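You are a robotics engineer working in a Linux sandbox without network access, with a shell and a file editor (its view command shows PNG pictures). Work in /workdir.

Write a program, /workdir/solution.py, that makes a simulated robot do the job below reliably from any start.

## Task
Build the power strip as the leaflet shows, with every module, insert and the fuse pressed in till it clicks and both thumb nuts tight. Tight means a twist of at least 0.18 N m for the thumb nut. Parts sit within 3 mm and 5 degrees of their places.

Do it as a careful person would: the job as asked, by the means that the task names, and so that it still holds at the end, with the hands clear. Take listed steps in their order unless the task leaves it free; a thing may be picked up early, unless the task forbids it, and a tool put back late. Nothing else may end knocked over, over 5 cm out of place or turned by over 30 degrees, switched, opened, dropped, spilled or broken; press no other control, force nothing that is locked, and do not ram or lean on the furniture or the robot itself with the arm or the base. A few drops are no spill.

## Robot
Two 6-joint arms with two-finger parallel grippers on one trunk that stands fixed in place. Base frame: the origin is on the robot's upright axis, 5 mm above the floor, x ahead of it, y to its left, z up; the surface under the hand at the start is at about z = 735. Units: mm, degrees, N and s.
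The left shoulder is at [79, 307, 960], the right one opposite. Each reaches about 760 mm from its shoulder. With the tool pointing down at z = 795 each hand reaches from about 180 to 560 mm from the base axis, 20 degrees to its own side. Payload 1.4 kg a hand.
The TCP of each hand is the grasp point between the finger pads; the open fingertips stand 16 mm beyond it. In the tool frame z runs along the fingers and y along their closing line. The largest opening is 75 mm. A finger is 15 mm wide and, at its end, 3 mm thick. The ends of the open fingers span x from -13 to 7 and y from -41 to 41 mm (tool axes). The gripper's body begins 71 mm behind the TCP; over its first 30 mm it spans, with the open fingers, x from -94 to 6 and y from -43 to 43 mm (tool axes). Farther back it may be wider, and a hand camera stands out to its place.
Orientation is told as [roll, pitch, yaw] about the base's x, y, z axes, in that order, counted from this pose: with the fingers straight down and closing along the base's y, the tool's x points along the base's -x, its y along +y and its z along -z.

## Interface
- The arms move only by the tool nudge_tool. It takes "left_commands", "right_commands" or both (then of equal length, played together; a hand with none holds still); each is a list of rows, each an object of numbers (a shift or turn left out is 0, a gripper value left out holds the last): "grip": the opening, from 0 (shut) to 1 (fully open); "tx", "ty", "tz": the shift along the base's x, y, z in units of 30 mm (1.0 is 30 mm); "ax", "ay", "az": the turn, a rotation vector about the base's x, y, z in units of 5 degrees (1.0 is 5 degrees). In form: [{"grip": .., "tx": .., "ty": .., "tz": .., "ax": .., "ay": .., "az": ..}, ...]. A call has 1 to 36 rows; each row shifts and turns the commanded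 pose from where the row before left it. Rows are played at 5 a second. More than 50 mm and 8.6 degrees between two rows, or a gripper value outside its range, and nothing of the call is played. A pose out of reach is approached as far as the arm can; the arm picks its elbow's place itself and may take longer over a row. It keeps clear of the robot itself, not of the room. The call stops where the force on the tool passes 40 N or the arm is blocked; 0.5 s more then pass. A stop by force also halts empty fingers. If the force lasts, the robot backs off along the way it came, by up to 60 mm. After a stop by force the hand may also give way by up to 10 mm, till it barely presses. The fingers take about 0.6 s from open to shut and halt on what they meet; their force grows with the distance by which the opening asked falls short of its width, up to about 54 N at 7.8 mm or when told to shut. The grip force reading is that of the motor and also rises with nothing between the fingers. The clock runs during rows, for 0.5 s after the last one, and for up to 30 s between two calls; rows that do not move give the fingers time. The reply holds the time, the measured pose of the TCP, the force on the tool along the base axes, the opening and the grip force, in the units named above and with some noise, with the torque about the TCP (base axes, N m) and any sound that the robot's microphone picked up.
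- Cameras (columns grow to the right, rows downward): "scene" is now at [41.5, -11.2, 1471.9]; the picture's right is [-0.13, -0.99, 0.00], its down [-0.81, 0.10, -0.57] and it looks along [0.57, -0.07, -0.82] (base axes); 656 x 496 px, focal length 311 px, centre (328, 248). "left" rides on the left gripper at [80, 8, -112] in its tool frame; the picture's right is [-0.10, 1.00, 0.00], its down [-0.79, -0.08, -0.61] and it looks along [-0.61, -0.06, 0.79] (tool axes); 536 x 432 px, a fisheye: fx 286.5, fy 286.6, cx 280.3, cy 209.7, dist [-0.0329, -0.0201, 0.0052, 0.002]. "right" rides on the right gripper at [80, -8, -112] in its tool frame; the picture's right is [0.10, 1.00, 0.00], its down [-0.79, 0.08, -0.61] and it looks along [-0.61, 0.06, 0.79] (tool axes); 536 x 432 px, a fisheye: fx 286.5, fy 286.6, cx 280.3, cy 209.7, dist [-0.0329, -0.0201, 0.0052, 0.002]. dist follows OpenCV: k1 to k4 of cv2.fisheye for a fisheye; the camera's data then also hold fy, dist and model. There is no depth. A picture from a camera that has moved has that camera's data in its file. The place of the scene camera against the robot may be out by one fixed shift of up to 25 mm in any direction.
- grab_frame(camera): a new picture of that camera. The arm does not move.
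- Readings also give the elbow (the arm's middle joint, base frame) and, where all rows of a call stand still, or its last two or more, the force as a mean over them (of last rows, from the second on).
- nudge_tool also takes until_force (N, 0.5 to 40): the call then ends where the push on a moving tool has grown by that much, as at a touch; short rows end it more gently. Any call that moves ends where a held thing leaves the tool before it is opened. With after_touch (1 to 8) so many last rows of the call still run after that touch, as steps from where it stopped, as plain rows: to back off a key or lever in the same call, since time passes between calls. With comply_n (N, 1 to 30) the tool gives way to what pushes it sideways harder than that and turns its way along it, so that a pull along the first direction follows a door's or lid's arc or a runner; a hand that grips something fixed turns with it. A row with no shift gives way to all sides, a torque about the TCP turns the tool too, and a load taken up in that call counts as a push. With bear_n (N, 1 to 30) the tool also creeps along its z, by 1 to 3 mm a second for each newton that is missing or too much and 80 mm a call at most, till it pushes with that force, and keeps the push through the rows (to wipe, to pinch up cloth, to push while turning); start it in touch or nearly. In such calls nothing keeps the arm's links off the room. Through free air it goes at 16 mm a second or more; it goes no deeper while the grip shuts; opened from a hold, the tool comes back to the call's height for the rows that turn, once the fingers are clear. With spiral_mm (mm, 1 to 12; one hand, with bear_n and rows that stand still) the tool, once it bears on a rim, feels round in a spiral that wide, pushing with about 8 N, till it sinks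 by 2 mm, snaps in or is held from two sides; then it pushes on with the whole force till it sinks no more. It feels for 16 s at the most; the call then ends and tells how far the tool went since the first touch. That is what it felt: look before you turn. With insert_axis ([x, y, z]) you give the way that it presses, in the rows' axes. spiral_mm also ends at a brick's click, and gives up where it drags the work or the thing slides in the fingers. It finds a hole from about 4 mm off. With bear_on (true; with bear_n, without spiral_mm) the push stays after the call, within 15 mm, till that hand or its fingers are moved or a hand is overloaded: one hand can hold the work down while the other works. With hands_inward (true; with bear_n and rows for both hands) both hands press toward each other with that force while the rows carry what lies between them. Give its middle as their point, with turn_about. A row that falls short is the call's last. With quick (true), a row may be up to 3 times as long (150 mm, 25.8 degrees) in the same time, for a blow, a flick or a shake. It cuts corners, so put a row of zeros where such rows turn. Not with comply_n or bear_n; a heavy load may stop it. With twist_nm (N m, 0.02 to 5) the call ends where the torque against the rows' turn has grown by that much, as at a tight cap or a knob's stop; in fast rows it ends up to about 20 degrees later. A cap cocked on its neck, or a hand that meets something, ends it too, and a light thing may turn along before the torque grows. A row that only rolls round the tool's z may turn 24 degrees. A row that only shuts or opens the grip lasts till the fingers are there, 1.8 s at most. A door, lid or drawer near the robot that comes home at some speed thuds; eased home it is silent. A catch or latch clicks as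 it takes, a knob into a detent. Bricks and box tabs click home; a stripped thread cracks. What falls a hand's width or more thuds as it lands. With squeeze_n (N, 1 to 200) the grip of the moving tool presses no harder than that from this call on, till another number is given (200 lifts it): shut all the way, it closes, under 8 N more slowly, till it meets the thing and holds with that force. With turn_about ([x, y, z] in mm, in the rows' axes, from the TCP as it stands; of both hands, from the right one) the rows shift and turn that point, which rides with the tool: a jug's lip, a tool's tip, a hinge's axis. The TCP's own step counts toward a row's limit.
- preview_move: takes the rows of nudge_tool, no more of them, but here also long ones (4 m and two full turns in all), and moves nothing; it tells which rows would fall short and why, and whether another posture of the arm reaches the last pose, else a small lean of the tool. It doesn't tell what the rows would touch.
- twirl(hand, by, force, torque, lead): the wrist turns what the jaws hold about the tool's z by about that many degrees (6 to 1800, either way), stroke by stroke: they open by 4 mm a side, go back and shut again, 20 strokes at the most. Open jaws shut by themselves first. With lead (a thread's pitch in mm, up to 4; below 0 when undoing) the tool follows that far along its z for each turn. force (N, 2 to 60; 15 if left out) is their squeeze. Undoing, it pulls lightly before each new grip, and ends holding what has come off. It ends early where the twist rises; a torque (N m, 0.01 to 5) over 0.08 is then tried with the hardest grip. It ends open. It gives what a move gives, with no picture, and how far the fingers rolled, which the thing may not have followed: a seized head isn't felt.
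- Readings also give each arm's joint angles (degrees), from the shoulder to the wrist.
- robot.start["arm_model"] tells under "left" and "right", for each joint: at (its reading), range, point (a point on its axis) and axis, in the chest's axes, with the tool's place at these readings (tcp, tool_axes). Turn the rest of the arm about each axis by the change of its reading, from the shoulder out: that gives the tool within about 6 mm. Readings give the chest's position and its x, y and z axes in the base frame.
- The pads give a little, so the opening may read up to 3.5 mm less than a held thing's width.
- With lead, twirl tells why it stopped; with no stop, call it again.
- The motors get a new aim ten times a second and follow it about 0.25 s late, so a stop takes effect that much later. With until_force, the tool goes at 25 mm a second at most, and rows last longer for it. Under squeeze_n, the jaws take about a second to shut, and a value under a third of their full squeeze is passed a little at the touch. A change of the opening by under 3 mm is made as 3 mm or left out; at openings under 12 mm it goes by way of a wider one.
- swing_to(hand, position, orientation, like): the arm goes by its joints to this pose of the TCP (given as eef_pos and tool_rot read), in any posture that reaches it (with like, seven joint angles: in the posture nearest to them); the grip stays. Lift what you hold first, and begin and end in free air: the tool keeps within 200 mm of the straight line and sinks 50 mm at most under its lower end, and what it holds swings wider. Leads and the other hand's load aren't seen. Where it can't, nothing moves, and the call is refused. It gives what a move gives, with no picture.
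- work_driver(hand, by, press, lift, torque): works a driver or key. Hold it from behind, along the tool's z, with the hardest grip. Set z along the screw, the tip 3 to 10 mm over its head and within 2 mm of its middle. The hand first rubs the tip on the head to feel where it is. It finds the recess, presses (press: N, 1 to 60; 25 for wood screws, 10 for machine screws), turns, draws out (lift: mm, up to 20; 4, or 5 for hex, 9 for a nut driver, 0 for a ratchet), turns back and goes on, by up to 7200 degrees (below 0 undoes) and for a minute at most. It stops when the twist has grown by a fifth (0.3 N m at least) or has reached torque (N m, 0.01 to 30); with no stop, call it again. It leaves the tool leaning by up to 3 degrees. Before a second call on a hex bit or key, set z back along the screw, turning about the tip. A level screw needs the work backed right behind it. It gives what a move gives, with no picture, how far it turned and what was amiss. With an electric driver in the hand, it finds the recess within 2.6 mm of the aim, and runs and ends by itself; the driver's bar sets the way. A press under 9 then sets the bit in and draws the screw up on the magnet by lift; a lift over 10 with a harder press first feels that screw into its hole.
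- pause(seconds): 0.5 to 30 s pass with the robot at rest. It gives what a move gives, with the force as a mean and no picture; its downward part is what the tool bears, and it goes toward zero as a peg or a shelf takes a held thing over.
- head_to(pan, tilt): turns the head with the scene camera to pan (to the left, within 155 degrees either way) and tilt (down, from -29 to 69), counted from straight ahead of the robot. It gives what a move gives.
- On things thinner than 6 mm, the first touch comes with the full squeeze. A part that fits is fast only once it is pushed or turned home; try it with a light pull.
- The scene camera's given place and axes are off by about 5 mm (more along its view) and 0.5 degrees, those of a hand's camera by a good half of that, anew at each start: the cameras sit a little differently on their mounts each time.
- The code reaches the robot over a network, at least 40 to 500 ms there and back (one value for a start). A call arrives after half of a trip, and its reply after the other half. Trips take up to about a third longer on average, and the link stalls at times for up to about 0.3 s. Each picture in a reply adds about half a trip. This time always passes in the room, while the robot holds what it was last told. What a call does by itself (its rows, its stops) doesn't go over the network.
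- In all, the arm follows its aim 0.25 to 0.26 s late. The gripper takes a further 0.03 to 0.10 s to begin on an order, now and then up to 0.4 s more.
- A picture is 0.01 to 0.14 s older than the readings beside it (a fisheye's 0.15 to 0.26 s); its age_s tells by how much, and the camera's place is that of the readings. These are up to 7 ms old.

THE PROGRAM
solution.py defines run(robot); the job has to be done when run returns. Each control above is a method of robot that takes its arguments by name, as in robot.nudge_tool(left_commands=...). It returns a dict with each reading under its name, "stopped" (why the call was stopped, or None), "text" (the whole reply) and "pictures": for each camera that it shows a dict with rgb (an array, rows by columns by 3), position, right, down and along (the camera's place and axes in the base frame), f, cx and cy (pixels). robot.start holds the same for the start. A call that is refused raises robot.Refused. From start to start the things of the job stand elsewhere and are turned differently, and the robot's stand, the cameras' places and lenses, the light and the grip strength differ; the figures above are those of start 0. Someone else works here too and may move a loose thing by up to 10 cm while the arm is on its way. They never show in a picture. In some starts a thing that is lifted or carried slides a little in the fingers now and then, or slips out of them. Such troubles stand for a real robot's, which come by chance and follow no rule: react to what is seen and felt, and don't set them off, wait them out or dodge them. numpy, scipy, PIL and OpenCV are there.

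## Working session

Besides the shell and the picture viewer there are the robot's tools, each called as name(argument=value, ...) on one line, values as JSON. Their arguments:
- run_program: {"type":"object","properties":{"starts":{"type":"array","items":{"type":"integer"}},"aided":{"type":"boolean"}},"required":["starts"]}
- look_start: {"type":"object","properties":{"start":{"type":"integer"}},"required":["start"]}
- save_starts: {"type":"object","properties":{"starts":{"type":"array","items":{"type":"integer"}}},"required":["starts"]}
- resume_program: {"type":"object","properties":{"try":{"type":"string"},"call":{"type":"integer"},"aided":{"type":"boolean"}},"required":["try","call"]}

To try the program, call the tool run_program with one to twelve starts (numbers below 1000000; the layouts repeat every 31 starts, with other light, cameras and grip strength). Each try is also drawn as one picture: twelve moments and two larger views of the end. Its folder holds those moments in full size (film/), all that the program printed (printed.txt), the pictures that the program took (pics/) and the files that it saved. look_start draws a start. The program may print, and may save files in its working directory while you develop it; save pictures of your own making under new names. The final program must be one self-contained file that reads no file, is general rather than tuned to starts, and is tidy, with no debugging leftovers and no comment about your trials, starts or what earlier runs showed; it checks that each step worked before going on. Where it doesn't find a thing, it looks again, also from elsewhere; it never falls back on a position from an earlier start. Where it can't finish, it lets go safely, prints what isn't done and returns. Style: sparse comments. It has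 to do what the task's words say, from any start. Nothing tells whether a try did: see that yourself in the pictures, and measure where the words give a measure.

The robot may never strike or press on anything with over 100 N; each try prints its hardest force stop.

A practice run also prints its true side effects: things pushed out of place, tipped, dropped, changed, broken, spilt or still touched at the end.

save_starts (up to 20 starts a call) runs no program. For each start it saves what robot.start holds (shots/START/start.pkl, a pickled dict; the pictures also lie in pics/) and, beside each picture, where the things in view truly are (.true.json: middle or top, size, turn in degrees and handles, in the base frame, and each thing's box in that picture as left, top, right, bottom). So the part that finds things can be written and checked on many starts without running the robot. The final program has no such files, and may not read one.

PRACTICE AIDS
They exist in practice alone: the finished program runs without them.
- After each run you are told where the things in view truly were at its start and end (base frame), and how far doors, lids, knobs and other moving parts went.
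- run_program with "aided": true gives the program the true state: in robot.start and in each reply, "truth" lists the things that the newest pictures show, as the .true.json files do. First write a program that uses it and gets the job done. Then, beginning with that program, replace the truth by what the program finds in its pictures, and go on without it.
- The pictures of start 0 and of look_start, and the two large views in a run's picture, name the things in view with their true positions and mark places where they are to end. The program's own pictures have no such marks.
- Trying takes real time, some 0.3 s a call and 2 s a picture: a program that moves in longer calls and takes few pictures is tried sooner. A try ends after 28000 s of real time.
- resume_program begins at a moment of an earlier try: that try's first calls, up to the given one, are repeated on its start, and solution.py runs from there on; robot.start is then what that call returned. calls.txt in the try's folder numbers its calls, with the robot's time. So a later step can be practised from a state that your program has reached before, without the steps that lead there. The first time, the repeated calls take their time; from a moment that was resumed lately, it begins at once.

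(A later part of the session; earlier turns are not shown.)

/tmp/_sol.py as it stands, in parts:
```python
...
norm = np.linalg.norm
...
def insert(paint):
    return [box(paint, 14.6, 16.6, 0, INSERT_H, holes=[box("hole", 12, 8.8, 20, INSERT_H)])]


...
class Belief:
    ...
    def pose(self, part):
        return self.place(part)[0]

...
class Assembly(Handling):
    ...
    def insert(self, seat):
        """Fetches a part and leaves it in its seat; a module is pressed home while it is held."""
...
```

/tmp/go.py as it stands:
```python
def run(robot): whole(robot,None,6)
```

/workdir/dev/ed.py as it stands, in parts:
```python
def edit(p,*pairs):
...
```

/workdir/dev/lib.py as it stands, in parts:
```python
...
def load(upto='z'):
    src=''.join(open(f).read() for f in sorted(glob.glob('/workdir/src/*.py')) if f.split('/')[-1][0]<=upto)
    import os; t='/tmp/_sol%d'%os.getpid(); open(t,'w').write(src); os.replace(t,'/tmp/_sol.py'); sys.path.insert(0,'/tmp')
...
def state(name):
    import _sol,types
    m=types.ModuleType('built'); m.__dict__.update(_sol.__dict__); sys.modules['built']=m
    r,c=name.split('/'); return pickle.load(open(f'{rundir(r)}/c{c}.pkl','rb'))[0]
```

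```bash
cd /workdir && cat src/f_belief.py src/c_parts.py src/a_geom.py; cat dev/harness.py dev/go.sh dev/build.sh
```

```text
# ---------------------------------------------------------------- what is known, as one Kalman filter

# What sets an arm's true joint angles apart from its readings, each with its usual value and deviation.
FLAWS = {
    "zeros": (0, [2, 0.5, 0.5, 3.5, 2.2, 2]),
    "base": ([0, 0, 0, 0, -0.7, 0], [4, 3, 3.5, 0.3, 0.25, 0.5]),
    "cap": (8.6, [0.6]),    # the most by which the base's flaw shows in a joint
    "flex": ([0.04, 0.035, 0.03, 0.32, 0.45, 0.45], [0.02, 0.015, 0.015, 0.1, 0.12, 0.15]),     # degrees per N m
    "play": ([0.17, 0.09, 0.09, 0.08, 0.12, 0.04], [0.03] * 6),
    "drift": (0, [0.45, 0.45, 0.45, 0.08, 0.08, 0.08]),
    "mount": (0, [2.5, 2.5, 2.5, 0.3, 0.3, 0.3]),
}
OFFSETTING = np.zeros((6, 6))   # the base's flaw tends to make up for the zeros
OFFSETTING[[0, 2, 1, 5, 5], [3, 3, 4, 4, 0]] = 3.6, -1, 1.3, 0.3, -1
SLIDE = np.array([2, 0.1, 2, 0.3, 4, 0.3])     # the ways in which a part can move between the fingers
LYING = np.array([3, 3, 0.02, 0.02, 0.02, 3])  # and on the table


@dataclass(eq=False)
class Part:
    kind: str
    local: np.ndarray = None    # pose on its carrier
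    carrier: object = None      # an arm, another part, or None for the table
    slots: slice = None
    unsure: bool = False        # it may lie the other way round


class Belief:
    """Estimates the arms' flaws, the cameras' mounts, the table's height, the kit's scale and the parts' poses."""

    def __init__(self, start, arms):
        self.x, self.P, self.parts = np.zeros(0), np.zeros((0, 0)), []
        self.slots = {"table": self.add([10], 738), "scale": self.add([0.05], 1), "scene": self.add([14] * 3 + [0.5] * 3)}
        self.mounts, self.postures = {}, {arm: arm.q for arm in arms}
        for arm in arms:
            self.mounts[arm] = inv(arm.pose) @ View.given_pose(start["pictures"][arm.name])
            self.slots[arm] = {name: self.add(sigmas, usual) for name, (usual, sigmas) in FLAWS.items()}

    def add(self, sigmas, values=0):
        first = len(self.x)
        self.x = np.r_[self.x, np.zeros(len(sigmas)) + values]
        self.P = block_diag(self.P, np.diag(np.square(sigmas)))
        return slice(first, len(self.x))

    @property
    def table(self):
        return self.x[self.slots["table"]][0]

    @property
    def scale(self):
        return self.x[self.slots["scale"]][0]

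    def error(self, arm, q, ahead=0):
        """How far the true joint angles lie from readings, with the aims so far ahead; and the terms that make it up."""
        zeros, base, cap, flex, play = (self.x[slots] for slots in list(self.slots[arm].values())[:5])
        load = weight(arm.side, q) - SPRING * ahead
        slack = np.tanh(load / 0.15)
        J = jacobian(arm.side, q, np.zeros(3))
        J[..., :3, :] += np.radians(np.cross(J[..., 3:, :], (shoulder(arm.side) - frames(arm.side, q)[-1][..., :3, 3])[..., None], axis=-2))
        gain = np.linalg.inv(J)
        bend = gain @ (base + OFFSETTING @ zeros)
        share = np.minimum(1, cap / np.abs(bend).max(-1, keepdims=True))
        return zeros + share * bend + flex * load + play * slack, (gain, bend, share, load, slack)

    def tool(self, arm, q=None, ahead=0):
        """A tool's true pose and its derivatives by the state: now, or at other readings."""
        q, ahead = (arm.q, arm.aim - arm.q) if q is None else (q, ahead)
        error, (gain, bend, share, load, slack) = self.error(arm, q, ahead)
        j = np.abs(bend).argmax()
        capped = (share < 1) * bend[:, None] / bend[j]
        gain = share * (gain - capped * gain[j])
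        slots, J, joints = self.slots[arm], np.zeros((6, len(self.x))), jacobian(arm.side, q + error, np.zeros(3))
        for name, slope in zip(FLAWS, (np.eye(6) + gain @ OFFSETTING, gain, capped * np.sign(bend[j]), np.diag(load), np.diag(slack))):
            J[:, slots[name]] = joints @ slope
        J[:, slots["drift"]] = np.eye(6)
        return moved(frames(arm.side, q + error)[-1], self.x[slots["drift"]]), J

    def joints(self, arm, goal, ahead=0):
        """The readings at which the tool truly has this pose."""
        return self.readings(arm, inverse(arm.side, moved(goal, -self.x[self.slots[arm]["drift"]])), ahead)

    def readings(self, arm, true, ahead=0, rounds=6):
        q = true
        for _ in range(rounds):
            q = true - self.error(arm, np.clip(q, LOWEST, HIGHEST), ahead)[0]
        return q

    def camera(self, view):
        if view.arm is None:
            J = np.zeros((6, len(self.x)))
            J[:, self.slots["scene"]] = np.eye(6)
            return moved(view.given, self.x[self.slots["scene"]]), J
        (tool, J), slots = self.tool(view.arm), self.slots[view.arm]["mount"]
        pose = tool @ moved(self.mounts[view.arm], self.x[slots])
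        J = carried(J, tool[:3, 3], pose[:3, 3])
        J[:, slots] = np.kron(np.eye(2), tool[:3, :3])
        return pose, J

    def base(self, carrier):
        """A carrier's pose, its derivatives, and along which axes places on it grow with the kit's scale."""
        if isinstance(carrier, Arm):
            return *self.tool(carrier), np.zeros(3)
        if carrier is not None:
            return *self.place(carrier), np.ones(3)
        J = np.zeros((6, len(self.x)))
        J[2, self.slots["table"]] = 1
        return shift(0, 0, self.table), J, UP

    def place(self, part):
        base, J, grows = self.base(part.carrier)
        reach = part.local[:3, 3] * grows
        pose = base @ shift(reach * (self.scale - 1)) @ part.local
        J = carried(J, base[:3, 3], pose[:3, 3])
        J[:3, self.slots["scale"]] += (base[:3, :3] @ reach)[:, None]
        if part.slots:
            J[:, part.slots] = np.kron(np.eye(2), base[:3, :3])
        return pose, J

    def pose(self, part):
        return self.place(part)[0]

    def body(self, part):
        solids = finger_solids(part.carrier.gap) if part.kind == "fingers" else SHAPES[part.kind]
        return Body(solids, self.pose(part), 1.0 if part.kind in UNSCALED else self.scale)

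    def bodies(self, *without):
        return [self.body(part) for part in self.parts if part not in without]

    def assembly(self, part):
        """A part's body with all that it carries, and the bodies of everything else."""
        body, riders = self.body(part), [each for each in self.parts if each.carrier is part]
        body.riders = [self.body(each) for each in riders]
        return body, self.bodies(part, *riders)

    def put(self, part, carrier, pose, sigmas):
        """Starts a part's estimate afresh at a pose in the room; the doubts are along the carrier's axes."""
        if part.slots is None:
            part.slots = self.add(sigmas)
        if part not in self.parts:
            self.parts.append(part)
        base, _, grows = self.base(carrier)
        part.carrier, part.local = carrier, inv(base) @ pose
        part.local[:3, 3] /= 1 + grows * (self.scale - 1)
        self.P[part.slots], self.P[:, part.slots] = 0, 0
        self.loosen(part, sigmas)

    def forget(self, part):
        self.parts = [each for each in self.parts if each is not part]

    def loosen(self, part, sigmas):
        self.P[part.slots, part.slots] += np.diag(np.square(sigmas))

    def age(self, arm):
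        """What the arm's model leaves unexplained changes as the arm moves on, most of all when it is stretched."""
        slots, kept = self.slots[arm]["drift"], np.exp(-np.sqrt(np.abs(arm.q - self.postures[arm]).max() / 60))
        gain, bend = self.error(arm, arm.q)[1][:2]
        stretch = np.clip((np.abs(bend) + 5 * norm(gain[:, :3], axis=1)).max() / FLAWS["cap"][0] - 0.8, 0, 1)
        self.x[slots] *= kept
        self.P[slots] *= kept
        self.P[:, slots] *= kept
        self.P[slots, slots] += np.diag(FLAWS["drift"][1] + stretch * np.array([5, 5, 1.5, 0, 0, 0.4])) ** 2 * (1 - kept ** 2)
        self.postures[arm] = arm.q

    def orient(self, view):
        """Brings a view's pose up to date and gives its derivatives."""
        view.pose, J = self.camera(view)
        view.screens = [self.body(Part("fingers", np.eye(4), view.arm))] if view.arm else []
        return J

    def expect(self, view, part):
        """The derivatives of where a part seems to be in a view."""
        Jc, (pose, J) = self.orient(view), self.place(part)
        H = J - carried(Jc, view.eye, pose[:3, 3])
        if part.kind == "fingers":
            view.screens = []
        if part.kind not in UNSCALED:
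            H[:3, self.slots["scale"]] -= (pose[:3, 3] - view.eye)[:, None] / self.scale
        return H

    def measure(self, view, part, least):
        """Fits a part where it is expected and, if this share of its edges is there, learns from the fit."""
        H, (body, others) = self.expect(view, part), self.assembly(part)
        S = H @ self.P @ H.T + np.diag([0.05] * 3 + [0.02] * 3) ** 2
        fit = locate(view, body, S, others)
        step = offset(body.pose, fit.pose)
        fit.good = fit.share >= least and step @ np.linalg.solve(S, step) < 40
        if fit.good:
            link = self.P @ H.T
            self.x += link @ np.linalg.solve(S, step)
            self.P -= link @ np.linalg.solve(np.eye(6) + fit.info @ S, fit.info) @ link.T
            self.P = (self.P + self.P.T) / 2
            for each in self.parts:
                each.local, self.x[each.slots] = moved(each.local, self.x[each.slots]), 0
        return fit

    def insist(self, view, part, least, doubts):
        """Measures a part; while it doesn't fit, adds more and more of these doubts, and asks more of the fit."""
        fit, before = self.measure(view, part, least), self.P.copy()
        for factor in (1, 4):
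            if not fit.good and fit.expected > (150 if part.kind == "channel" else 15):
                for slots, sigmas in doubts:
                    self.P[slots, slots] += np.diag(sigmas) ** 2 * factor ** 2
                fit = self.measure(view, part, least + 0.08)
        if not fit.good:
            self.P = before
        return fit

    def anchor(self, view, channel, least=0.66):
        """Learns from the channel, even if it has been shoved or the arm is far off."""
        doubts = [(self.slots[view.arm][name], factor * np.array(FLAWS[name][1]))
                  for name, factor in (("zeros", 0.05), ("base", 0.12), ("drift", 4))]
        return self.insist(view, channel, least, [*doubts, (channel.slots, [2, 2, 0, 0, 0, 0.7])])

    def verify(self, view, part):
        """Learns from a part, even if it has slid a little."""
        lying = [(part.slots, LYING * (part.carrier is None)), (self.slots[view.arm]["drift"], [0.7, 0.7, 1.5, 0, 0, 0])]
        return self.insist(view, part, 0.62, [(part.slots, SLIDE)] if part.carrier is view.arm else lying)

    def review(self, view, part):
        """Turns a part on the table by right angles if it then fits better; gives by how much the best way wins."""
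        self.orient(view)
        body, others = self.assembly(part)
        square = np.ptp(extent(part.kind)[:2]) < 3 and abs(body.pose[2, 2]) > 0.9
        middle, prior = middle_of(part.kind, self.scale, body.pose), stiffness([3, 3, 1, 0.3, 0.3, 2])
        fits = [refine(view, body.at(moved(body.pose, np.r_[0, 0, 0, yaw * UP], middle)), prior, others, (4, 2))
                for yaw in range(0, 360, 90 if square else 180)]
        rival = max(fits[1:], key=lambda fit: fit.merit)
        if rival.merit > fits[0].merit + 2 + 0.03 * rival.expected and rival.share > 0.6:
            self.put(part, None, resting(part.kind, self.scale, rival.pose, self.table), LYING)
            self.measure(view, part, 0.6)
        return abs(rival.merit - fits[0].merit)


# ---------------------------------------------------------------- the kit, at nominal size
# Each part has its origin under its middle. On the strip x runs from the fuse to the data module,
# and the yellow stripe lies towards -y.

FLOOR, WALL_TOP, STUD_TOP, STUD_X, BAY = 6.0, 19.4, 54.6, 162.0, 48.0
MODULE_H, BLOCK_H, INSERT_H, FUSE_H, NUT_H, COVER_H, PLATE = 36.0, 30.0, 29.0, 32.0, 15.0, 20.7, 4.0
POCKET_X = 11.15


def module(paint, *holes):
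    return [box(paint, 47, 45, 11, MODULE_H, holes=holes), box(paint, 44.8, 44.9, 0, 11)]


def mains(paint):
    return module(paint, rod(paint, 38.7, 20, MODULE_H)) + [rod("hole", 4.9, 20, 20.1, x=x) for x in (-9.6, 9.6)]


def insert(paint):
    return [box(paint, 14.6, 16.6, 0, INSERT_H, holes=[box("hole", 12, 8.8, 20, INSERT_H)])]


def drawing(x, y, slant):
    corners = [(x + u, y + v + slant * u, z) for z in (0.1, 0) for u, v in ((-59, -12), (59, -12), (59, 12), (-59, 12))]
    return wedge("dark", corners, [(0, 1), (1, 2), (2, 3), (3, 0)])


SHAPES = {
    "channel": [box("black", 368, 75.7, 2.1, FLOOR), box("stripe", 352.7, 7.2, FLOOR, FLOOR + 0.1, y=-32.4)]
    + [box("black", 1.9, 46.4, FLOOR, 14.1, x=k * BAY) for k in range(-3, 4)]
    + [solid for s in (-1, 1) for solid in (
        box("black", 360, 2.45, FLOOR, WALL_TOP, y=24.4 * s), box("copper", 287, 4.25, FLOOR, FLOOR + 0.1, y=9 * s),
        rod("metal", 5, FLOOR, 41, x=STUD_X * s), rod("metal", 6, 41, STUD_TOP, x=STUD_X * s))],
    "cover": [solid for s in (-1, 1) for solid in (
        box("metal", 360, 2.2, 0, COVER_H, y=24.9 * s),
        box("metal", 35.5, 47.6, COVER_H - PLATE, COVER_H, x=162.25 * s,
            holes=[rod("hole", 6.9, COVER_H - PLATE, COVER_H, x=STUD_X * s)]))],
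    "fuse module": module("dark", rod("hole", 12.6, 16, MODULE_H)),
    "white module": mains("white"),
    "red module": mains("red"),
    "charger": module("grey") + [solid for y in (-9.1, 9.1) for solid in (
        box("hole", 13, 5, MODULE_H, MODULE_H + 0.1, y=y), box("blue", 10.8, 1.9, MODULE_H, MODULE_H + 0.2, y=y))],
    "data module": module("beige", *(box("beige", 15.4, 17.4, 20, MODULE_H, x=POCKET_X * s) for s in (-1, 1)))
    + [box("label", 38.6, 7, MODULE_H, MODULE_H + 0.2, y=-16.1)],
    "end block": [box("green", 30, 45, 0, BLOCK_H, holes=[rod("hole", 6.8, 0, BLOCK_H)])],
    "blue insert": insert("blue"),
    "yellow insert": insert("yellow"),
    "fuse": [rod("orange", 17.5, 20.3, 31.4), rod("cream", 12, 5.1, 20.3), rod("metal", 11.4, 0.4, 5.1)],
    "nut": [rod("dark", 24.2, 5, NUT_H, holes=[rod("hole", 6, 5, NUT_H)]), rod("dark", 13, 0, 5)],
    "leaflet": [box("metal", 420, 300, -4, 0, y=159), drawing(135.5, 71.5, 0), drawing(0, 78, -0.25),
                drawing(-134, 197, -0.25), rod("dark", 22, 0, 0.1, x=-121, y=133)],
}
UNSCALED, ROUND = ("fingers", "leaflet"), ("fuse", "nut")
MODULES = ("fuse module", "white module", "red module", "white module", "charger", "data module")
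LEAFLET_LEAN = 60


def extent(kind):
    return np.ptp(Body(SHAPES[kind], np.eye(4)).bounds(), axis=0)


def twins(kind):
    """The turns that leave a part as it is."""
    return turn(2, np.arange(0, 360, 15 if kind in ROUND else 360 if kind in ("data module", "channel") else 180))


def rests(kind, scale):
    """The ways in which a part can lie with its middle over the origin: upright, on its sides, upside down."""
    if kind in ("channel", "cover"):
        return [np.eye(4)]
    sides = [turn(1, 81 if kind == "fuse" else 90)] + ([] if kind in ROUND else [turn(0, 90), turn(1, -90), turn(0, -90)])
    corners = np.concatenate([solid.corners for solid in SHAPES[kind]]) * scale
    poses = [tilt @ shift(0, 0, -extent(kind)[2] * scale / 2) for tilt in (np.eye(4), *sides, turn(1, 180))]
    return [raised(pose, -apply(pose, corners)[:, 2].min()) for pose in poses]


def resting(kind, scale, pose, level):
    """The nearest pose in which a part lies on a level surface."""
    rest = max(rests(kind, scale), key=lambda rest: rest[2, :3] @ pose[2, :3])
    stand = pose @ inv(rest)
    return shift(*stand[:2, 3], level) @ turn(2, bearing(stand[:3, 0])) @ rest


def middle_of(kind, scale, pose):
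    return apply(pose, extent(kind)[2] * scale / 2 * UP)


def finger_solids(gap):
    """The gripper as its own camera sees it, in the tool frame."""
    tip = [(7, 0, 16), (7, 2.5, 16), (-5, 0, 16), (-5, 2.5, 16), (7, 0.3, -9), (7, 7, -9), (-26, 0.3, -9), (-26, 7, -9)]
    root = tip[4:] + [(7, 27, -51), (7, 27, -71), (7, 3, -71), (-60, 1, -49), (-94, 1, -62), (-94, 27, -62), (-94, 1, -71)]
    solids = [wedge("finger", list(itertools.product((-94, 8), (-45, 45), (-200, -63))))]
    for s in (-1, 1):
        for corners, lines in ((tip, [(0, 1), (0, 2), (1, 5), (2, 6)]), (root, [])):
            solids.append(wedge("finger", [(x, s * (gap / 2 + y), z) for x, y, z in corners], lines))
    return solids


"""Builds the modular power strip with two soft arms, guided by fitting part models to the pictures."""
import contextlib
import itertools
from dataclasses import dataclass

import cv2
import numpy as np
from scipy import ndimage
from scipy.linalg import block_diag
from scipy.spatial import ConvexHull
from scipy.spatial.transform import Rotation

# ---------------------------------------------------------------- geometry (mm, degrees, 4x4 poses)

UP = np.array([0.0, 0.0, 1.0])
norm = np.linalg.norm


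def unit(v):
    v = np.asarray(v, float)
    return v / np.maximum(norm(v, axis=-1, keepdims=True), 1e-12)


def shift(*p):
    p = np.asarray(p[0] if len(p) == 1 else p, float)
    T = np.zeros(p.shape[:-1] + (4, 4)) + np.eye(4)
    T[..., :3, 3] = p
    return T


def turn(axis, angle):
    c, s = np.cos(np.radians(angle)), np.sin(np.radians(angle))
    i, j = (axis + 1) % 3, (axis + 2) % 3
    T = np.zeros(np.shape(angle) + (4, 4)) + np.eye(4)
    T[..., i, i], T[..., i, j], T[..., j, i], T[..., j, j] = c, -s, s, c
    return T


def inv(T):
    out = np.eye(4)
    out[:3, :3] = T[:3, :3].T
    out[:3, 3] = -T[:3, :3].T @ T[:3, 3]
    return out


def apply(T, points):
    return np.asarray(points, float) @ T[:3, :3].T + T[:3, 3]


def moved(T, step, about=None):
    """T shifted by step[:3] and turned by the rotation vector step[3:] about a point, by default its origin."""
    about = T[:3, 3] if about is None else about
    R = Rotation.from_rotvec(step[3:6], degrees=True).as_matrix()
    out = np.eye(4)
    out[:3, :3] = R @ T[:3, :3]
    out[:3, 3] = R @ (T[:3, 3] - about) + about + step[:3]
    return out


def offset(A, B):
    """The step that takes pose A to pose B."""
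    spin = Rotation.from_matrix(B[:3, :3] @ A[:3, :3].T).as_rotvec(degrees=True)
    return np.r_[B[:3, 3] - A[:3, 3], spin]


def carried(J, origin, point):
    """Turns the derivatives of a pose at its origin into those at a point that rides with it."""
    return np.r_[J[:3] + np.radians(np.cross(J[3:], point - origin, axis=0)), J[3:]]


def raised(T, height):
    return shift(0, 0, height) @ T


def angle(a, b):
    return np.degrees(np.arccos(np.clip(unit(a) @ unit(b), -1, 1)))


def bearing(v):
    return np.degrees(np.arctan2(v[1], v[0]))


def wrap(a, period=360):
    return (a + period / 2) % period - period / 2


# ======================= dev harness
import pickle, time, traceback, os, sys
np.set_printoptions(precision=2,suppress=True,linewidth=200)
KIND={'module channel':'channel','strip cover':'cover','charger module':'charger','thumb nut':'nut','fuse carrier':'fuse'}
LOGF=None; VIEWS=[]; TRUTH=[]
def fmt(x):
    if isinstance(x,(np.ndarray,list,tuple)): return '['+' '.join(fmt(v) for v in x)+']'
    if isinstance(x,(float,np.floating)): return '%.1f'%x
    if isinstance(x,Part): return x.kind
    if isinstance(x,Arm): return x.name
    return str(x)
def log(*a):
    global LOGF
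    LOGF=LOGF or open('log.txt','w'); print(*map(fmt,a),file=LOGF,flush=True)
class Proxy:
    def __init__(s,r,n=0): s.r=r; s.n=n; s.start=r.start; s.Refused=r.Refused; s.c=s.t=s.cs=0
    def __getattr__(s,k):
        def f(**kw):
            s.n+=1; c=time.process_time()-s.c; out=getattr(s.r,k)(**kw); s.c=time.process_time()
            rows=len(kw.get('left_commands',kw.get('right_commands',[]))); dt=out.get('t',s.t)-s.t; s.cs+=c
            if 't' in out:
                if s.t and dt-s.cs>rows/5+3.5: log('   !call',s.n,'slow',dt,'rows',rows,'cpu',s.cs)
                s.t=out['t']; s.cs=0
            if out.get('truth'): TRUTH[:]=out['truth']
            x={k:v for k,v in out.items() if v and not k.startswith(('left_','right_','chest','head','left joints','right joints')) and k not in('t','text','truth','pictures','stops so far') and not k.startswith('stopped in')}
            if x: log('   !call',s.n,k,x)
            return out
        return f
def flush_view():
    if VIEWS:
        pickle.dump(MOVES,open('moves.pkl','wb'))
        n,pic,view,ms,gap=VIEWS.pop(); os.makedirs('v',exist_ok=True)
        pickle.dump(dict(pic={**pic,'rgb':cv2.imencode('.png',np.asarray(pic['rgb']))[1]},ms=ms,gap=gap),open(f'v/{n}.pkl','wb'))
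_measure=Belief.measure
def measure(self,view,part,*a,**k):
    self.orient(view); P0=inv(view.pose)@self.pose(part); f=_measure(self,view,part,*a,**k)
    if f.expected and VIEWS and VIEWS[0][2] is view:
        self.orient(view); VIEWS[0][3].append((part.kind,self.pose(part),self.scale,view.pose,view.arm and self.tool(view.arm)[0],[(p.kind,self.pose(p)) for p in self.parts if p is not part]))
        log('     see',VIEWS[0][0],part.kind,'%.2f'%f.share,int(f.count),fmt(offset(P0,inv(view.pose)@self.pose(part))[:3]),'' if f.good else 'BAD')
    return f
Belief.measure=measure
_vinit=View.__init__
def vinit(self,picture,arm=None):
    _vinit(self,picture,arm)
    if ROBOT: flush_view(); VIEWS.append((ROBOT.n,{**picture,"arm":arm and (arm.name,arm.q,arm.aim)},self,[],arm and arm.gap))
View.__init__=vinit; ROBOT=None
def traced(cls,name,before=None,after=None):
    if not hasattr(cls,name): return
    f=getattr(cls,name)
    def g(self,*a,**k):
        n=ROBOT.n if ROBOT else 0
        if before and ROBOT: log(ROBOT.n,name,*before(self,*a,**k))
        out=f(self,*a,**k)
        if after and ROBOT: log('  ',ROBOT.n,name,f'({ROBOT.n-n})',*after(self,out,*a,**k))
        return out
    setattr(cls,name,g)
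_play=Arm.play; MOVES=[]
def play(self,*a,**k):
    q0=self.q; _play(self,*a,**k); MOVES.append((ROBOT.n,self.side,sys._getframe(2).f_code.co_name if sys._getframe(1).f_code.co_name=='follow' else sys._getframe(1).f_code.co_name,q0,self.q,self.aim,self.reply[self.name+'_force'],self.reply[self.name+'_ft_torque'],self.gap))
Arm.play=play
def lean(T): return angle(-T[:3,2],UP)*np.sign(-T[2,0] or 1)
traced(Rig,'settle',after=lambda s,o,arm,tool,tol,frame=np.eye(4),*a,**k:[offset(tool@frame,s.tool(arm)@frame)])
traced(Handling,'take',before=lambda s,p,m:[p,m.arm,'at',s.belief.pose(p)[:3,3],'w',m.width,'lean',lean(s.belief.pose(p)@m.grasp),'->',lean(m.target@m.grasp),m.target[:3,3],'final' if m.final else 'stage',m.cost],
   after=lambda s,o,p,m:['gap',m.arm.gap,'inhand',offset(np.eye(4),p.local@m.grasp)])
def truth_near(p):
    if TRUTH: t=min(TRUTH,key=lambda t:norm(np.array(t['centre'])-p)); return {k:v for k,v in t.items() if k!='size'}
def checkpoint(job,name):
    job.robot=None; pickle.dump(MOVES,open('moves.pkl','wb'))
    for a in job.arms: a.robot=None; a.reply={k:v for k,v in a.reply.items() if k not in('pictures','truth')}
    pickle.dump((job,ROBOT.n),open(f'c{ROBOT.n}.pkl','wb')); log('== CHECKPOINT',ROBOT.n,name,'%.0fs'%(time.time()-T0),'cpu %.0f'%time.process_time()); job.robot=ROBOT
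    for a in job.arms: a.robot=ROBOT
def begin(robot,cls,state=None):
    global ROBOT,T0
    ROBOT=Proxy(robot); T0=time.time()
    if not state: pickle.dump({**robot.start,'pictures':{k:{**p,'rgb':None} for k,p in robot.start['pictures'].items()}},open('start.pkl','wb')); return cls(ROBOT)
    job,ROBOT.n=pickle.load(open(f'/workdir/runs/{state}.pkl','rb')); job.robot=ROBOT; job.__class__=cls
    for a in job.arms: a.robot=ROBOT
    return job
def rel(job,part,goal): return offset(np.eye(4),inv(goal)@job.belief.pose(part))
traced(Assembly,'lower',after=lambda s,o,p,g,d:[rel(s,p,g)[:3]])
traced(Assembly,'press',after=lambda s,o,p,g,f:['F%.0f'%f,rel(s,p,g)[:3]])
traced(Assembly,'wring',after=lambda s,o,arm,p,i:[o,'idle',i*100,'now',arm.twist*100])
traced(Assembly,'stroke',after=lambda s,o,seat:[o[0],len(o[1])*7.5,lean(o[1][0])])
traced(Handling,'fingertips',after=lambda s,o,*a:[o[0],lean(o[1])])
traced(Handling,'recover',before=lambda s:[])
traced(Scout,'seek',before=lambda s,k,a:[k])
def tr(job,p):
    c=middle_of(p.kind,job.belief.scale,job.belief.pose(p)); t=truth_near(c)
    return [t['name'],np.array(t['centre'])-c,t['tilt']] if t else []
traced(Assembly,'admit',after=lambda s,o,seat,p,arm,pr:[rel(s,p,s.home(seat,s.belief.pose(p))),*tr(s,p)[1:]])
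_id=Search.identify
def identify(self,kind,lead,rest):
    f=_id(self,kind,lead,rest); c=middle_of(kind,self.belief.scale,f.pose); t=truth_near(c)
    if ROBOT: print(ROBOT.n,kind,'%.2f %.2f %.2f n%d rest%.0f'%(lead[3],f.share,f.colour,f.expected,angle(rest[2,:3],UP)),fmt(c),t and (t['name'],round(norm(np.array(t['centre'])-c))),file=open('ident.txt','a'))
    return f
Search.identify=identify
_tinit=Trouble.__init__
def tinit(self,*a): _tinit(self,*a); log('TROUBLE',ROBOT.n,*a)
Trouble.__init__=tinit
def survey(job):
    job.survey(); B=job.belief; log('survey table',B.table,'scale',B.scale*1000,'missing',[k for k,n in KIT.items() if len(job.known(k))<n]); job.overview()
    for p in B.parts[2:]:
        t=tr(job,p)
        if t and (norm(t[1])>12 or p.kind.split()[-1][:4] not in t[0]): log('  ??',p,B.pose(p)[:3,3],*t)
    checkpoint(job,'survey')
def whole(robot,state=None,upto=15):
    job=begin(robot,Assembly,state)
    try:
        if not state: survey(job)
        for seat in job.seats[:upto]:
            if not seat.done: job.persist(job.install,seat,ATTEMPTS); checkpoint(job,seat.kind)
        if upto>14: job.persist(job.tighten,job.seats[-2],ATTEMPTS)
        for a in job.arms: job.park(a)
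    except Exception: log(traceback.format_exc())
    flush_view(); log('END',ROBOT.n,'%.0fs'%(time.time()-T0),'undone',[s.kind for s in job.seats[:upto] if not s.done])
ATTEMPTS=4
#!/bin/bash
# go.sh STATE|- UPTO : builds the traced job (STATE like 034_start2/c120)
cd /workdir; st=None; [ "$1" != - ] && st="'$1'"
echo "def run(robot): whole(robot,$st,$2)" > /tmp/go.py; dev/build.sh dev/harness.py /tmp/go.py
#!/bin/bash
# build.sh            : src/*.py -> solution.py
# build.sh dev files  : src/*.py + files -> dev/built.py, solution.py imports it (so that states can be pickled)
cd /workdir
if [ $# -eq 0 ]; then cat src/*.py > solution.py; python3 -c "import solution" && wc -l solution.py; rm -rf __pycache__
else cat src/*.py $@ > dev/built.py; printf 'import sys\nsys.path.insert(0, "/workdir/dev")\nfrom built import run\n' > solution.py; (cd dev; python3 -c "import built"); fi
```

```bash
cd /workdir && cat dev/ed.py dev/lg.py dev/mv.py dev/lib.py && python3 - <<'E'
import sys; sys.path.insert(0,'dev')
from ed import edit
edit('dev/harness.py',"""    job,ROBOT.n=pickle.load(open(f'/workdir/runs/{state}.pkl','rb')); job.robot""","""    jobs=[pickle.load(open(f'/workdir/runs/{s}.pkl','rb')) for s in state.split(',')]
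    job,ROBOT.n=min(jobs,key=lambda j:sum(norm(a.pose[:3,3]-robot.start[a.name+'_eef_pos']) for a in j[0].arms)); job.robot""")
E
dev/go.sh 035_start5/c449,035_start9/c461,035_start4/c886 15; tail -3 runs/035_start5/calls.txt; python3 dev/lg.py 035_0 413 | head -60
```

```text
def edit(p,*pairs):
    p='/workdir/'+p; s=open(p).read()
    for a,b in zip(pairs[::2],pairs[1::2]):
        if isinstance(a,tuple):
            i=s.index(a[0]); j=s.index(a[1],i) if a[1] else len(s); s=s[:i]+b+s[j:]
        else:
            assert s.count(a)==1,(p,a,s.count(a)); s=s.replace(a,b)
    open(p,'w').write(s)
# lg.py RUN[_S] [from [to]] : compact log (env V=1: with all views)
import sys,glob,re,os
r=sys.argv[1]; d=glob.glob(f'/workdir/runs/{int(r.split("_")[0]):03d}_start{r.split("_")[1] if "_" in r else "*"}')[0]
lo,hi=(list(map(int,sys.argv[2:4]))+[0,10**9][len(sys.argv[2:4]):]); n=0; out=''; V=os.environ.get('V')
for l in open(d+'/log.txt'):
    l=l.strip(); m=re.match(r'(?:see |== CHECKPOINT |!call |TROUBLE )?(\d+) ',l); n=int(m[1]) if m else n
    if not lo<=n<=hi or re.match(r'[~^]+$',l) or re.search(r"\{'stops so far': '[^']*'\}",l): continue
    if l.startswith('see'):
        if 'fingers' in l: continue
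        m=re.search(r'(\S+) (\d+) \[(.*)\]',l)
        if not V and 'BAD' not in l and float(m[1])>.74 and max(abs(float(x)) for x in m[3].split())<2.5: continue
        l=re.sub(r'see (\d+) (\w\w\w)[a-z ]*',r'@\1 \2 ',l); l=re.sub(r' \[(-?0\.[0-3] ?){3}\]','',l)
    l=re.sub(r'^\d+ settle \((\d)\) \[(\S+ \S+ \S+) .*',r's\1[\2]',l); l=re.sub(r'^(\d+) lower \(\d+\) ',r'\1L',l); l=re.sub(r'^\d+ press \(\d+\) (F\d+) ',r'\1',l)
    l=re.sub(r"!call \d+ nudge_tool \{'heard': '(\w+)'.*",r'*\1*',l); l=re.sub(r'^\d+ take \(\d+\) (gap \S+) inhand \[(\S+) \S+ (\S+) \S+ (\S+).*',r'\1 [\2 \3 \4]',l)
    if l.startswith('!call') and 'stopped' in l: continue
    l=re.sub(r'(; the commanded| \(the readings| cpu \d).*','',l).replace(' module','').replace('CHECKPOINT ','')
    l=l.replace('-0.0','0').replace(' 0.0',' 0').replace('[0.0','[0'); l=re.sub(r'(?<![\d])0\.','.',l); l=re.sub(r'(\d\d\d)\.\d',r'\1',l); l=re.sub(r'(\d)\.0\b',r'\1',l)
    out+=('\n' if ' take ' in l and 'at [' in l or l.startswith(('==','File','Trace','TROUBLE')) else ' ')+l[:260]
print(out)
import sys; sys.path.insert(0,'/workdir/dev')
from lib import *
M=pickle.load(open(rundir(sys.argv[1])+'/moves.pkl','rb'))
for n,side,fn,q0,q,aim,F,T,gap in M:
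    if int(sys.argv[2])<=n<=int(sys.argv[3]): print(n,fn[:6],np.round(q,1),'lag',np.round(aim-q,2),np.round(F).astype(int),*([T,gap] if len(sys.argv)>4 else []))
import glob,pickle,sys,time
def load(upto='z'):
    src=''.join(open(f).read() for f in sorted(glob.glob('/workdir/src/*.py')) if f.split('/')[-1][0]<=upto)
    import os; t='/tmp/_sol%d'%os.getpid(); open(t,'w').write(src); os.replace(t,'/tmp/_sol.py'); sys.path.insert(0,'/tmp')
load()
from _sol import *
np.set_printoptions(precision=2,suppress=True,linewidth=160)
def overlay(view,bodies,others=(),z=2,crop=None,text=''):
    im=cv2.resize((255*(view.rgb/255.)**0.7).astype('uint8'),None,fx=z,fy=z,interpolation=cv2.INTER_CUBIC)
    U=[]
    for b in bodies:
        o=Outline(view,b,[x for x in bodies if x is not b]+list(others))
        if len(o.points)==0: continue
        uv,ac,gap,cl=o.match(view,b.pose,2); U.append(uv)
        for p,g,c in zip(uv,gap/o.slack*.9,cl):
            cv2.circle(im,tuple(np.round(((p+.5)*z-.5)*16).astype(int)),14,(0,255,0) if c>.3 and abs(g)<.9 else (255,0,0),-1,cv2.LINE_AA,4)
    if isinstance(crop,int):
        c=(U[0].min(0)+U[0].max(0))/2 if U else view.centre; h,w=view.rgb.shape[:2]
        x0=int(np.clip(c[0]-crop/2,0,w-crop));y0=int(np.clip(c[1]-crop/2,0,h-crop)); crop=(x0,y0,x0+crop,y0+crop)
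    if crop: im=im[int(crop[1]*z):int(crop[1]*z)+int((crop[3]-crop[1])*z),int(crop[0]*z):int(crop[0]*z)+int((crop[2]-crop[0])*z)]
    if view.dist is not None: im=im[::-1,::-1]
    im=im.copy(); cv2.putText(im,text,(3,14),0,.45,(255,255,0),1)
    return im
def mont(ims,cols,out='/tmp/a.png'):
    h=max(i.shape[0] for i in ims);w=max(i.shape[1] for i in ims)
    ims=[np.pad(i,((0,h-i.shape[0]),(0,w-i.shape[1]),(0,0))) for i in ims]
    while len(ims)%cols: ims.append(ims[0]*0)
    cv2.imwrite(out,np.vstack([np.hstack(ims[i:i+cols]) for i in range(0,len(ims),cols)])[...,::-1])
def toolpose(l,h):
    T=shift(l[h+'_eef_pos']); T[:3,:3]=Rotation.from_euler('xyz',l[h+'_tool_rot'],degrees=True).as_matrix()@np.diag([-1.,1,-1]); return T
def oldlog(n):
    L=pickle.load(open(glob.glob(f'/workdir/runs/{n:03d}_*/log.pkl')[0],'rb')); return L[0] if isinstance(L,tuple) else L
def rundir(r): r=str(r); return glob.glob(f'/workdir/runs/{int(r.split("_")[0]):03d}_start{r.split("_")[1] if "_" in r else "*"}')[0]
def getview(d,n,arms):
    D=pickle.load(open(f'{d}/v/{n}.pkl','rb')); D['pic']['rgb']=cv2.imdecode(D['pic']['rgb'],1); a=None
    if D['pic']['arm']: nm,q,aim=D['pic']['arm']; a=arms[nm=='right']; a.q,a.aim,a.gap=q,aim,D['gap']
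    return View(D['pic'],a),D
def views(d): return sorted(int(f.split('/')[-1][:-4]) for f in glob.glob(d+'/v/*.pkl'))
def fresh(d):
    class R: start=pickle.load(open(d+'/start.pkl','rb'))
    return Rig(R)
def logview(run,n,arms=None):
    D=pickle.load(open(f'{rundir(run)}/v/{n}.pkl','rb')); D['pic']['rgb']=cv2.imdecode(D['pic']['rgb'],1); v=View(D['pic']); bs=[]
    if D['ms']:
        k,P,S,v.pose,tool,others=D['ms'][-1]; v.screens=[Body(finger_solids(D['gap']),tool)] if D['gap'] is not None else []; v.tool=tool
        for k,P in [(k,P)]+others:
            if k in SHAPES: bs.append(Body(SHAPES[k],P,1 if k in UNSCALED else S)); bs[-1].kind=k
    return v,bs
def state(name):
    import _sol,types
    m=types.ModuleType('built'); m.__dict__.update(_sol.__dict__); sys.modules['built']=m
    r,c=name.split('/'); return pickle.load(open(f'{rundir(r)}/c{c}.pkl','rb'))[0]
449 917.1 s grab_frame
450 925.1 s nudge_tool
451 925.9 s swing_to
 413 admit (1) [-.1 -.1 -.3 0 0 0] [0 -1.8 .9] 2
== 413 red 936s 413 fingertips (0) right 0 @416 whi .25 15 BAD @416 whi .46 26 BAD @416 whi .58 34 BAD @416 whi .25 15 BAD @416 whi .46 26 BAD @416 whi .58 34 BAD
TROUBLE 416 the white isn't where it should be 416 recover 423 seek white 438 fingertips (0) right 0 s0[-2.4 .3 -.8] 451 seek white @453 whi .69 29
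TROUBLE 453 no hand can reach the white 453 recover
TROUBLE 460 no hand can reach the white 460 recover
TROUBLE 462 no hand can reach the white
Traceback (most recent call last):
File "/workdir/dev/built.py", line 2054, in whole if not seat.done: job.persist(job.install,seat,ATTEMPTS); checkpoint(job,seat.kind)
File "/workdir/dev/built.py", line 1740, in persist step(seat)
File "/workdir/dev/built.py", line 1750, in install self.insert(seat)
File "/workdir/dev/built.py", line 1799, in insert part, target = self.fetch(seat.kind, goals, MOST_FORCE - 8 if else seat.push)
File "/workdir/dev/built.py", line 1632, in fetch self.draw_near(part)
File "/workdir/dev/built.py", line 1655, in draw_near arm, tool = self.fingertips(part, middle + (middle[2] - belief.table) * UP, 0)
File "/workdir/dev/built.py", line 1996, in g out=f(self,*a,**k)
File "/workdir/dev/built.py", line 1648, in fingertips raise Trouble(f"no hand can reach the {part.kind}") built.Trouble: no hand can reach the white  END 462 1051s undone [white charger data]
```

```bash
cd /workdir && python3 - <<'E'
import sys; sys.path.insert(0,'dev')
from ed import edit
edit('dev/harness.py',("    jobs=[pickle","; job.robot=ROBOT; job.__class__"),"""    state=[s for s in state.split(',') if s.split('/')[0].split('_')[1]==os.getcwd().split('_')[-1]] or [state]
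    job,ROBOT.n=pickle.load(open(f'/workdir/runs/{state[0]}.pkl','rb'))""")
E
dev/go.sh 035_start5/c449,035_start9/c461,035_start4/c886 15; ls runs/035_start5; cat runs/035_start5/printed.txt | head
```

```text
c123.pkl
c147.pkl
c211.pkl
c286.pkl
c322.pkl
c398.pkl
c449.pkl
calls.txt
film
film.png
ident.txt
log.txt
moves.pkl
pics
printed.txt
solution.py
start.pkl
v
white module: the white module isn't where it should be
```

resume_program(try="035_start5", call=449, aided=true)

```text
start 5: the program ran to its end; ended at 2425 s after 746 calls; force stops 0; side effects: none; picture: runs/036_start5/film.png
truly, at the start (base frame, mm): module channel middle [470.0, 6.0, 770.0], turned -106.0 degrees; end block middle [628.0, 205.0, 759.0], turned 176.0 degrees; end block middle [474.0, -218.0, 759.0], turned 55.0 degrees; strip cover middle [363.0, 28.0, 754.0], turned -108.0 degrees; fuse module middle [472.0, -301.0, 761.0], turned -18.0 degrees; mains module middle [543.0, 327.0, 761.0], turned -31.0 degrees; mains module middle [543.0, -159.0, 761.0], turned -125.0 degrees; mains module middle [380.0, -302.0, 761.0], turned -141.0 degrees; charger module middle [463.0, 306.0, 761.0], turned 86.0 degrees; data module middle [502.0, 431.0, 761.0], turned 151.0 degrees; data insert middle [390.0, 252.0, 751.0], turned 0.0 degrees; data insert middle [453.0, 232.0, 751.0], turned 56.0 degrees; fuse carrier middle [262.0, -211.0, 752.0], turned -141.0 degrees; thumb nut middle [323.0, -174.0, 752.0], turned 172.0 degrees; thumb nut middle [278.0, -44.0, 752.0], turned 167.0 degrees; fuse block middle [291.0, -310.0, 754.0], turned -103.0 degrees
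truly, at the end (base frame, mm): module channel middle [458.0, 13.0, 770.0], turned -110.0 degrees; end block middle [405.0, -129.0, 764.0], turned 70.0 degrees; strip cover middle [458.0, 13.0, 773.0], turned -110.0 degrees; fuse module middle [497.0, 118.0, 767.0], turned 70.0 degrees; mains module middle [482.0, 76.0, 767.0], turned -110.0 degrees; mains module middle [466.0, 34.0, 767.0], turned -110.0 degrees; mains module middle [451.0, -8.0, 767.0], turned -110.0 degrees; charger module middle [435.0, -50.0, 767.0], turned -110.0 degrees; data module middle [419.0, -92.0, 767.0], turned -110.0 degrees; data insert middle [423.0, -83.0, 783.0], turned 70.0 degrees; data insert middle [416.0, -102.0, 783.0], turned -110.0 degrees; fuse carrier middle [497.0, 118.0, 780.0], turned 59.0 degrees; thumb nut middle [406.0, -129.0, 790.0], turned -176.0 degrees; thumb nut middle [511.0, 155.0, 790.0], turned 158.0 degrees; visiting cards middle [252.0, -506.0, 754.0], turned -7.0 degrees; paper clips middle [382.0, -541.0, 754.0], turned -23.0 degrees
truly, parts that move: welcome box right lid wing turns from 90 (shut) to 0 (open) degrees: 0 at the start, 0 to 0 on the way, 0 at the end
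cover: the cover doesn't sit in its place
nut: the channel isn't where it should be
nut: the channel isn't where it should be
nut: the channel isn't where it should be
nut: the channel isn't where it should be
nut: the right arm stopped short: stopped in row 20 (right hand): the held thing left the tool; the commanded pose is now the measured one
nut: the left arm stopped short: stopped in row 14 (left hand): the held thing left the tool; the commanded pose is now the measured one
nut: the left arm stopped short: stopped in row 2 (left hand): the held thing left the tool; the commanded pose is now the measured one
nut: the left arm stopped short: stopped in row 14 (left hand): the held thing left the tool; the commanded pose is now the measured one
nut: the channel isn't where it should be
```

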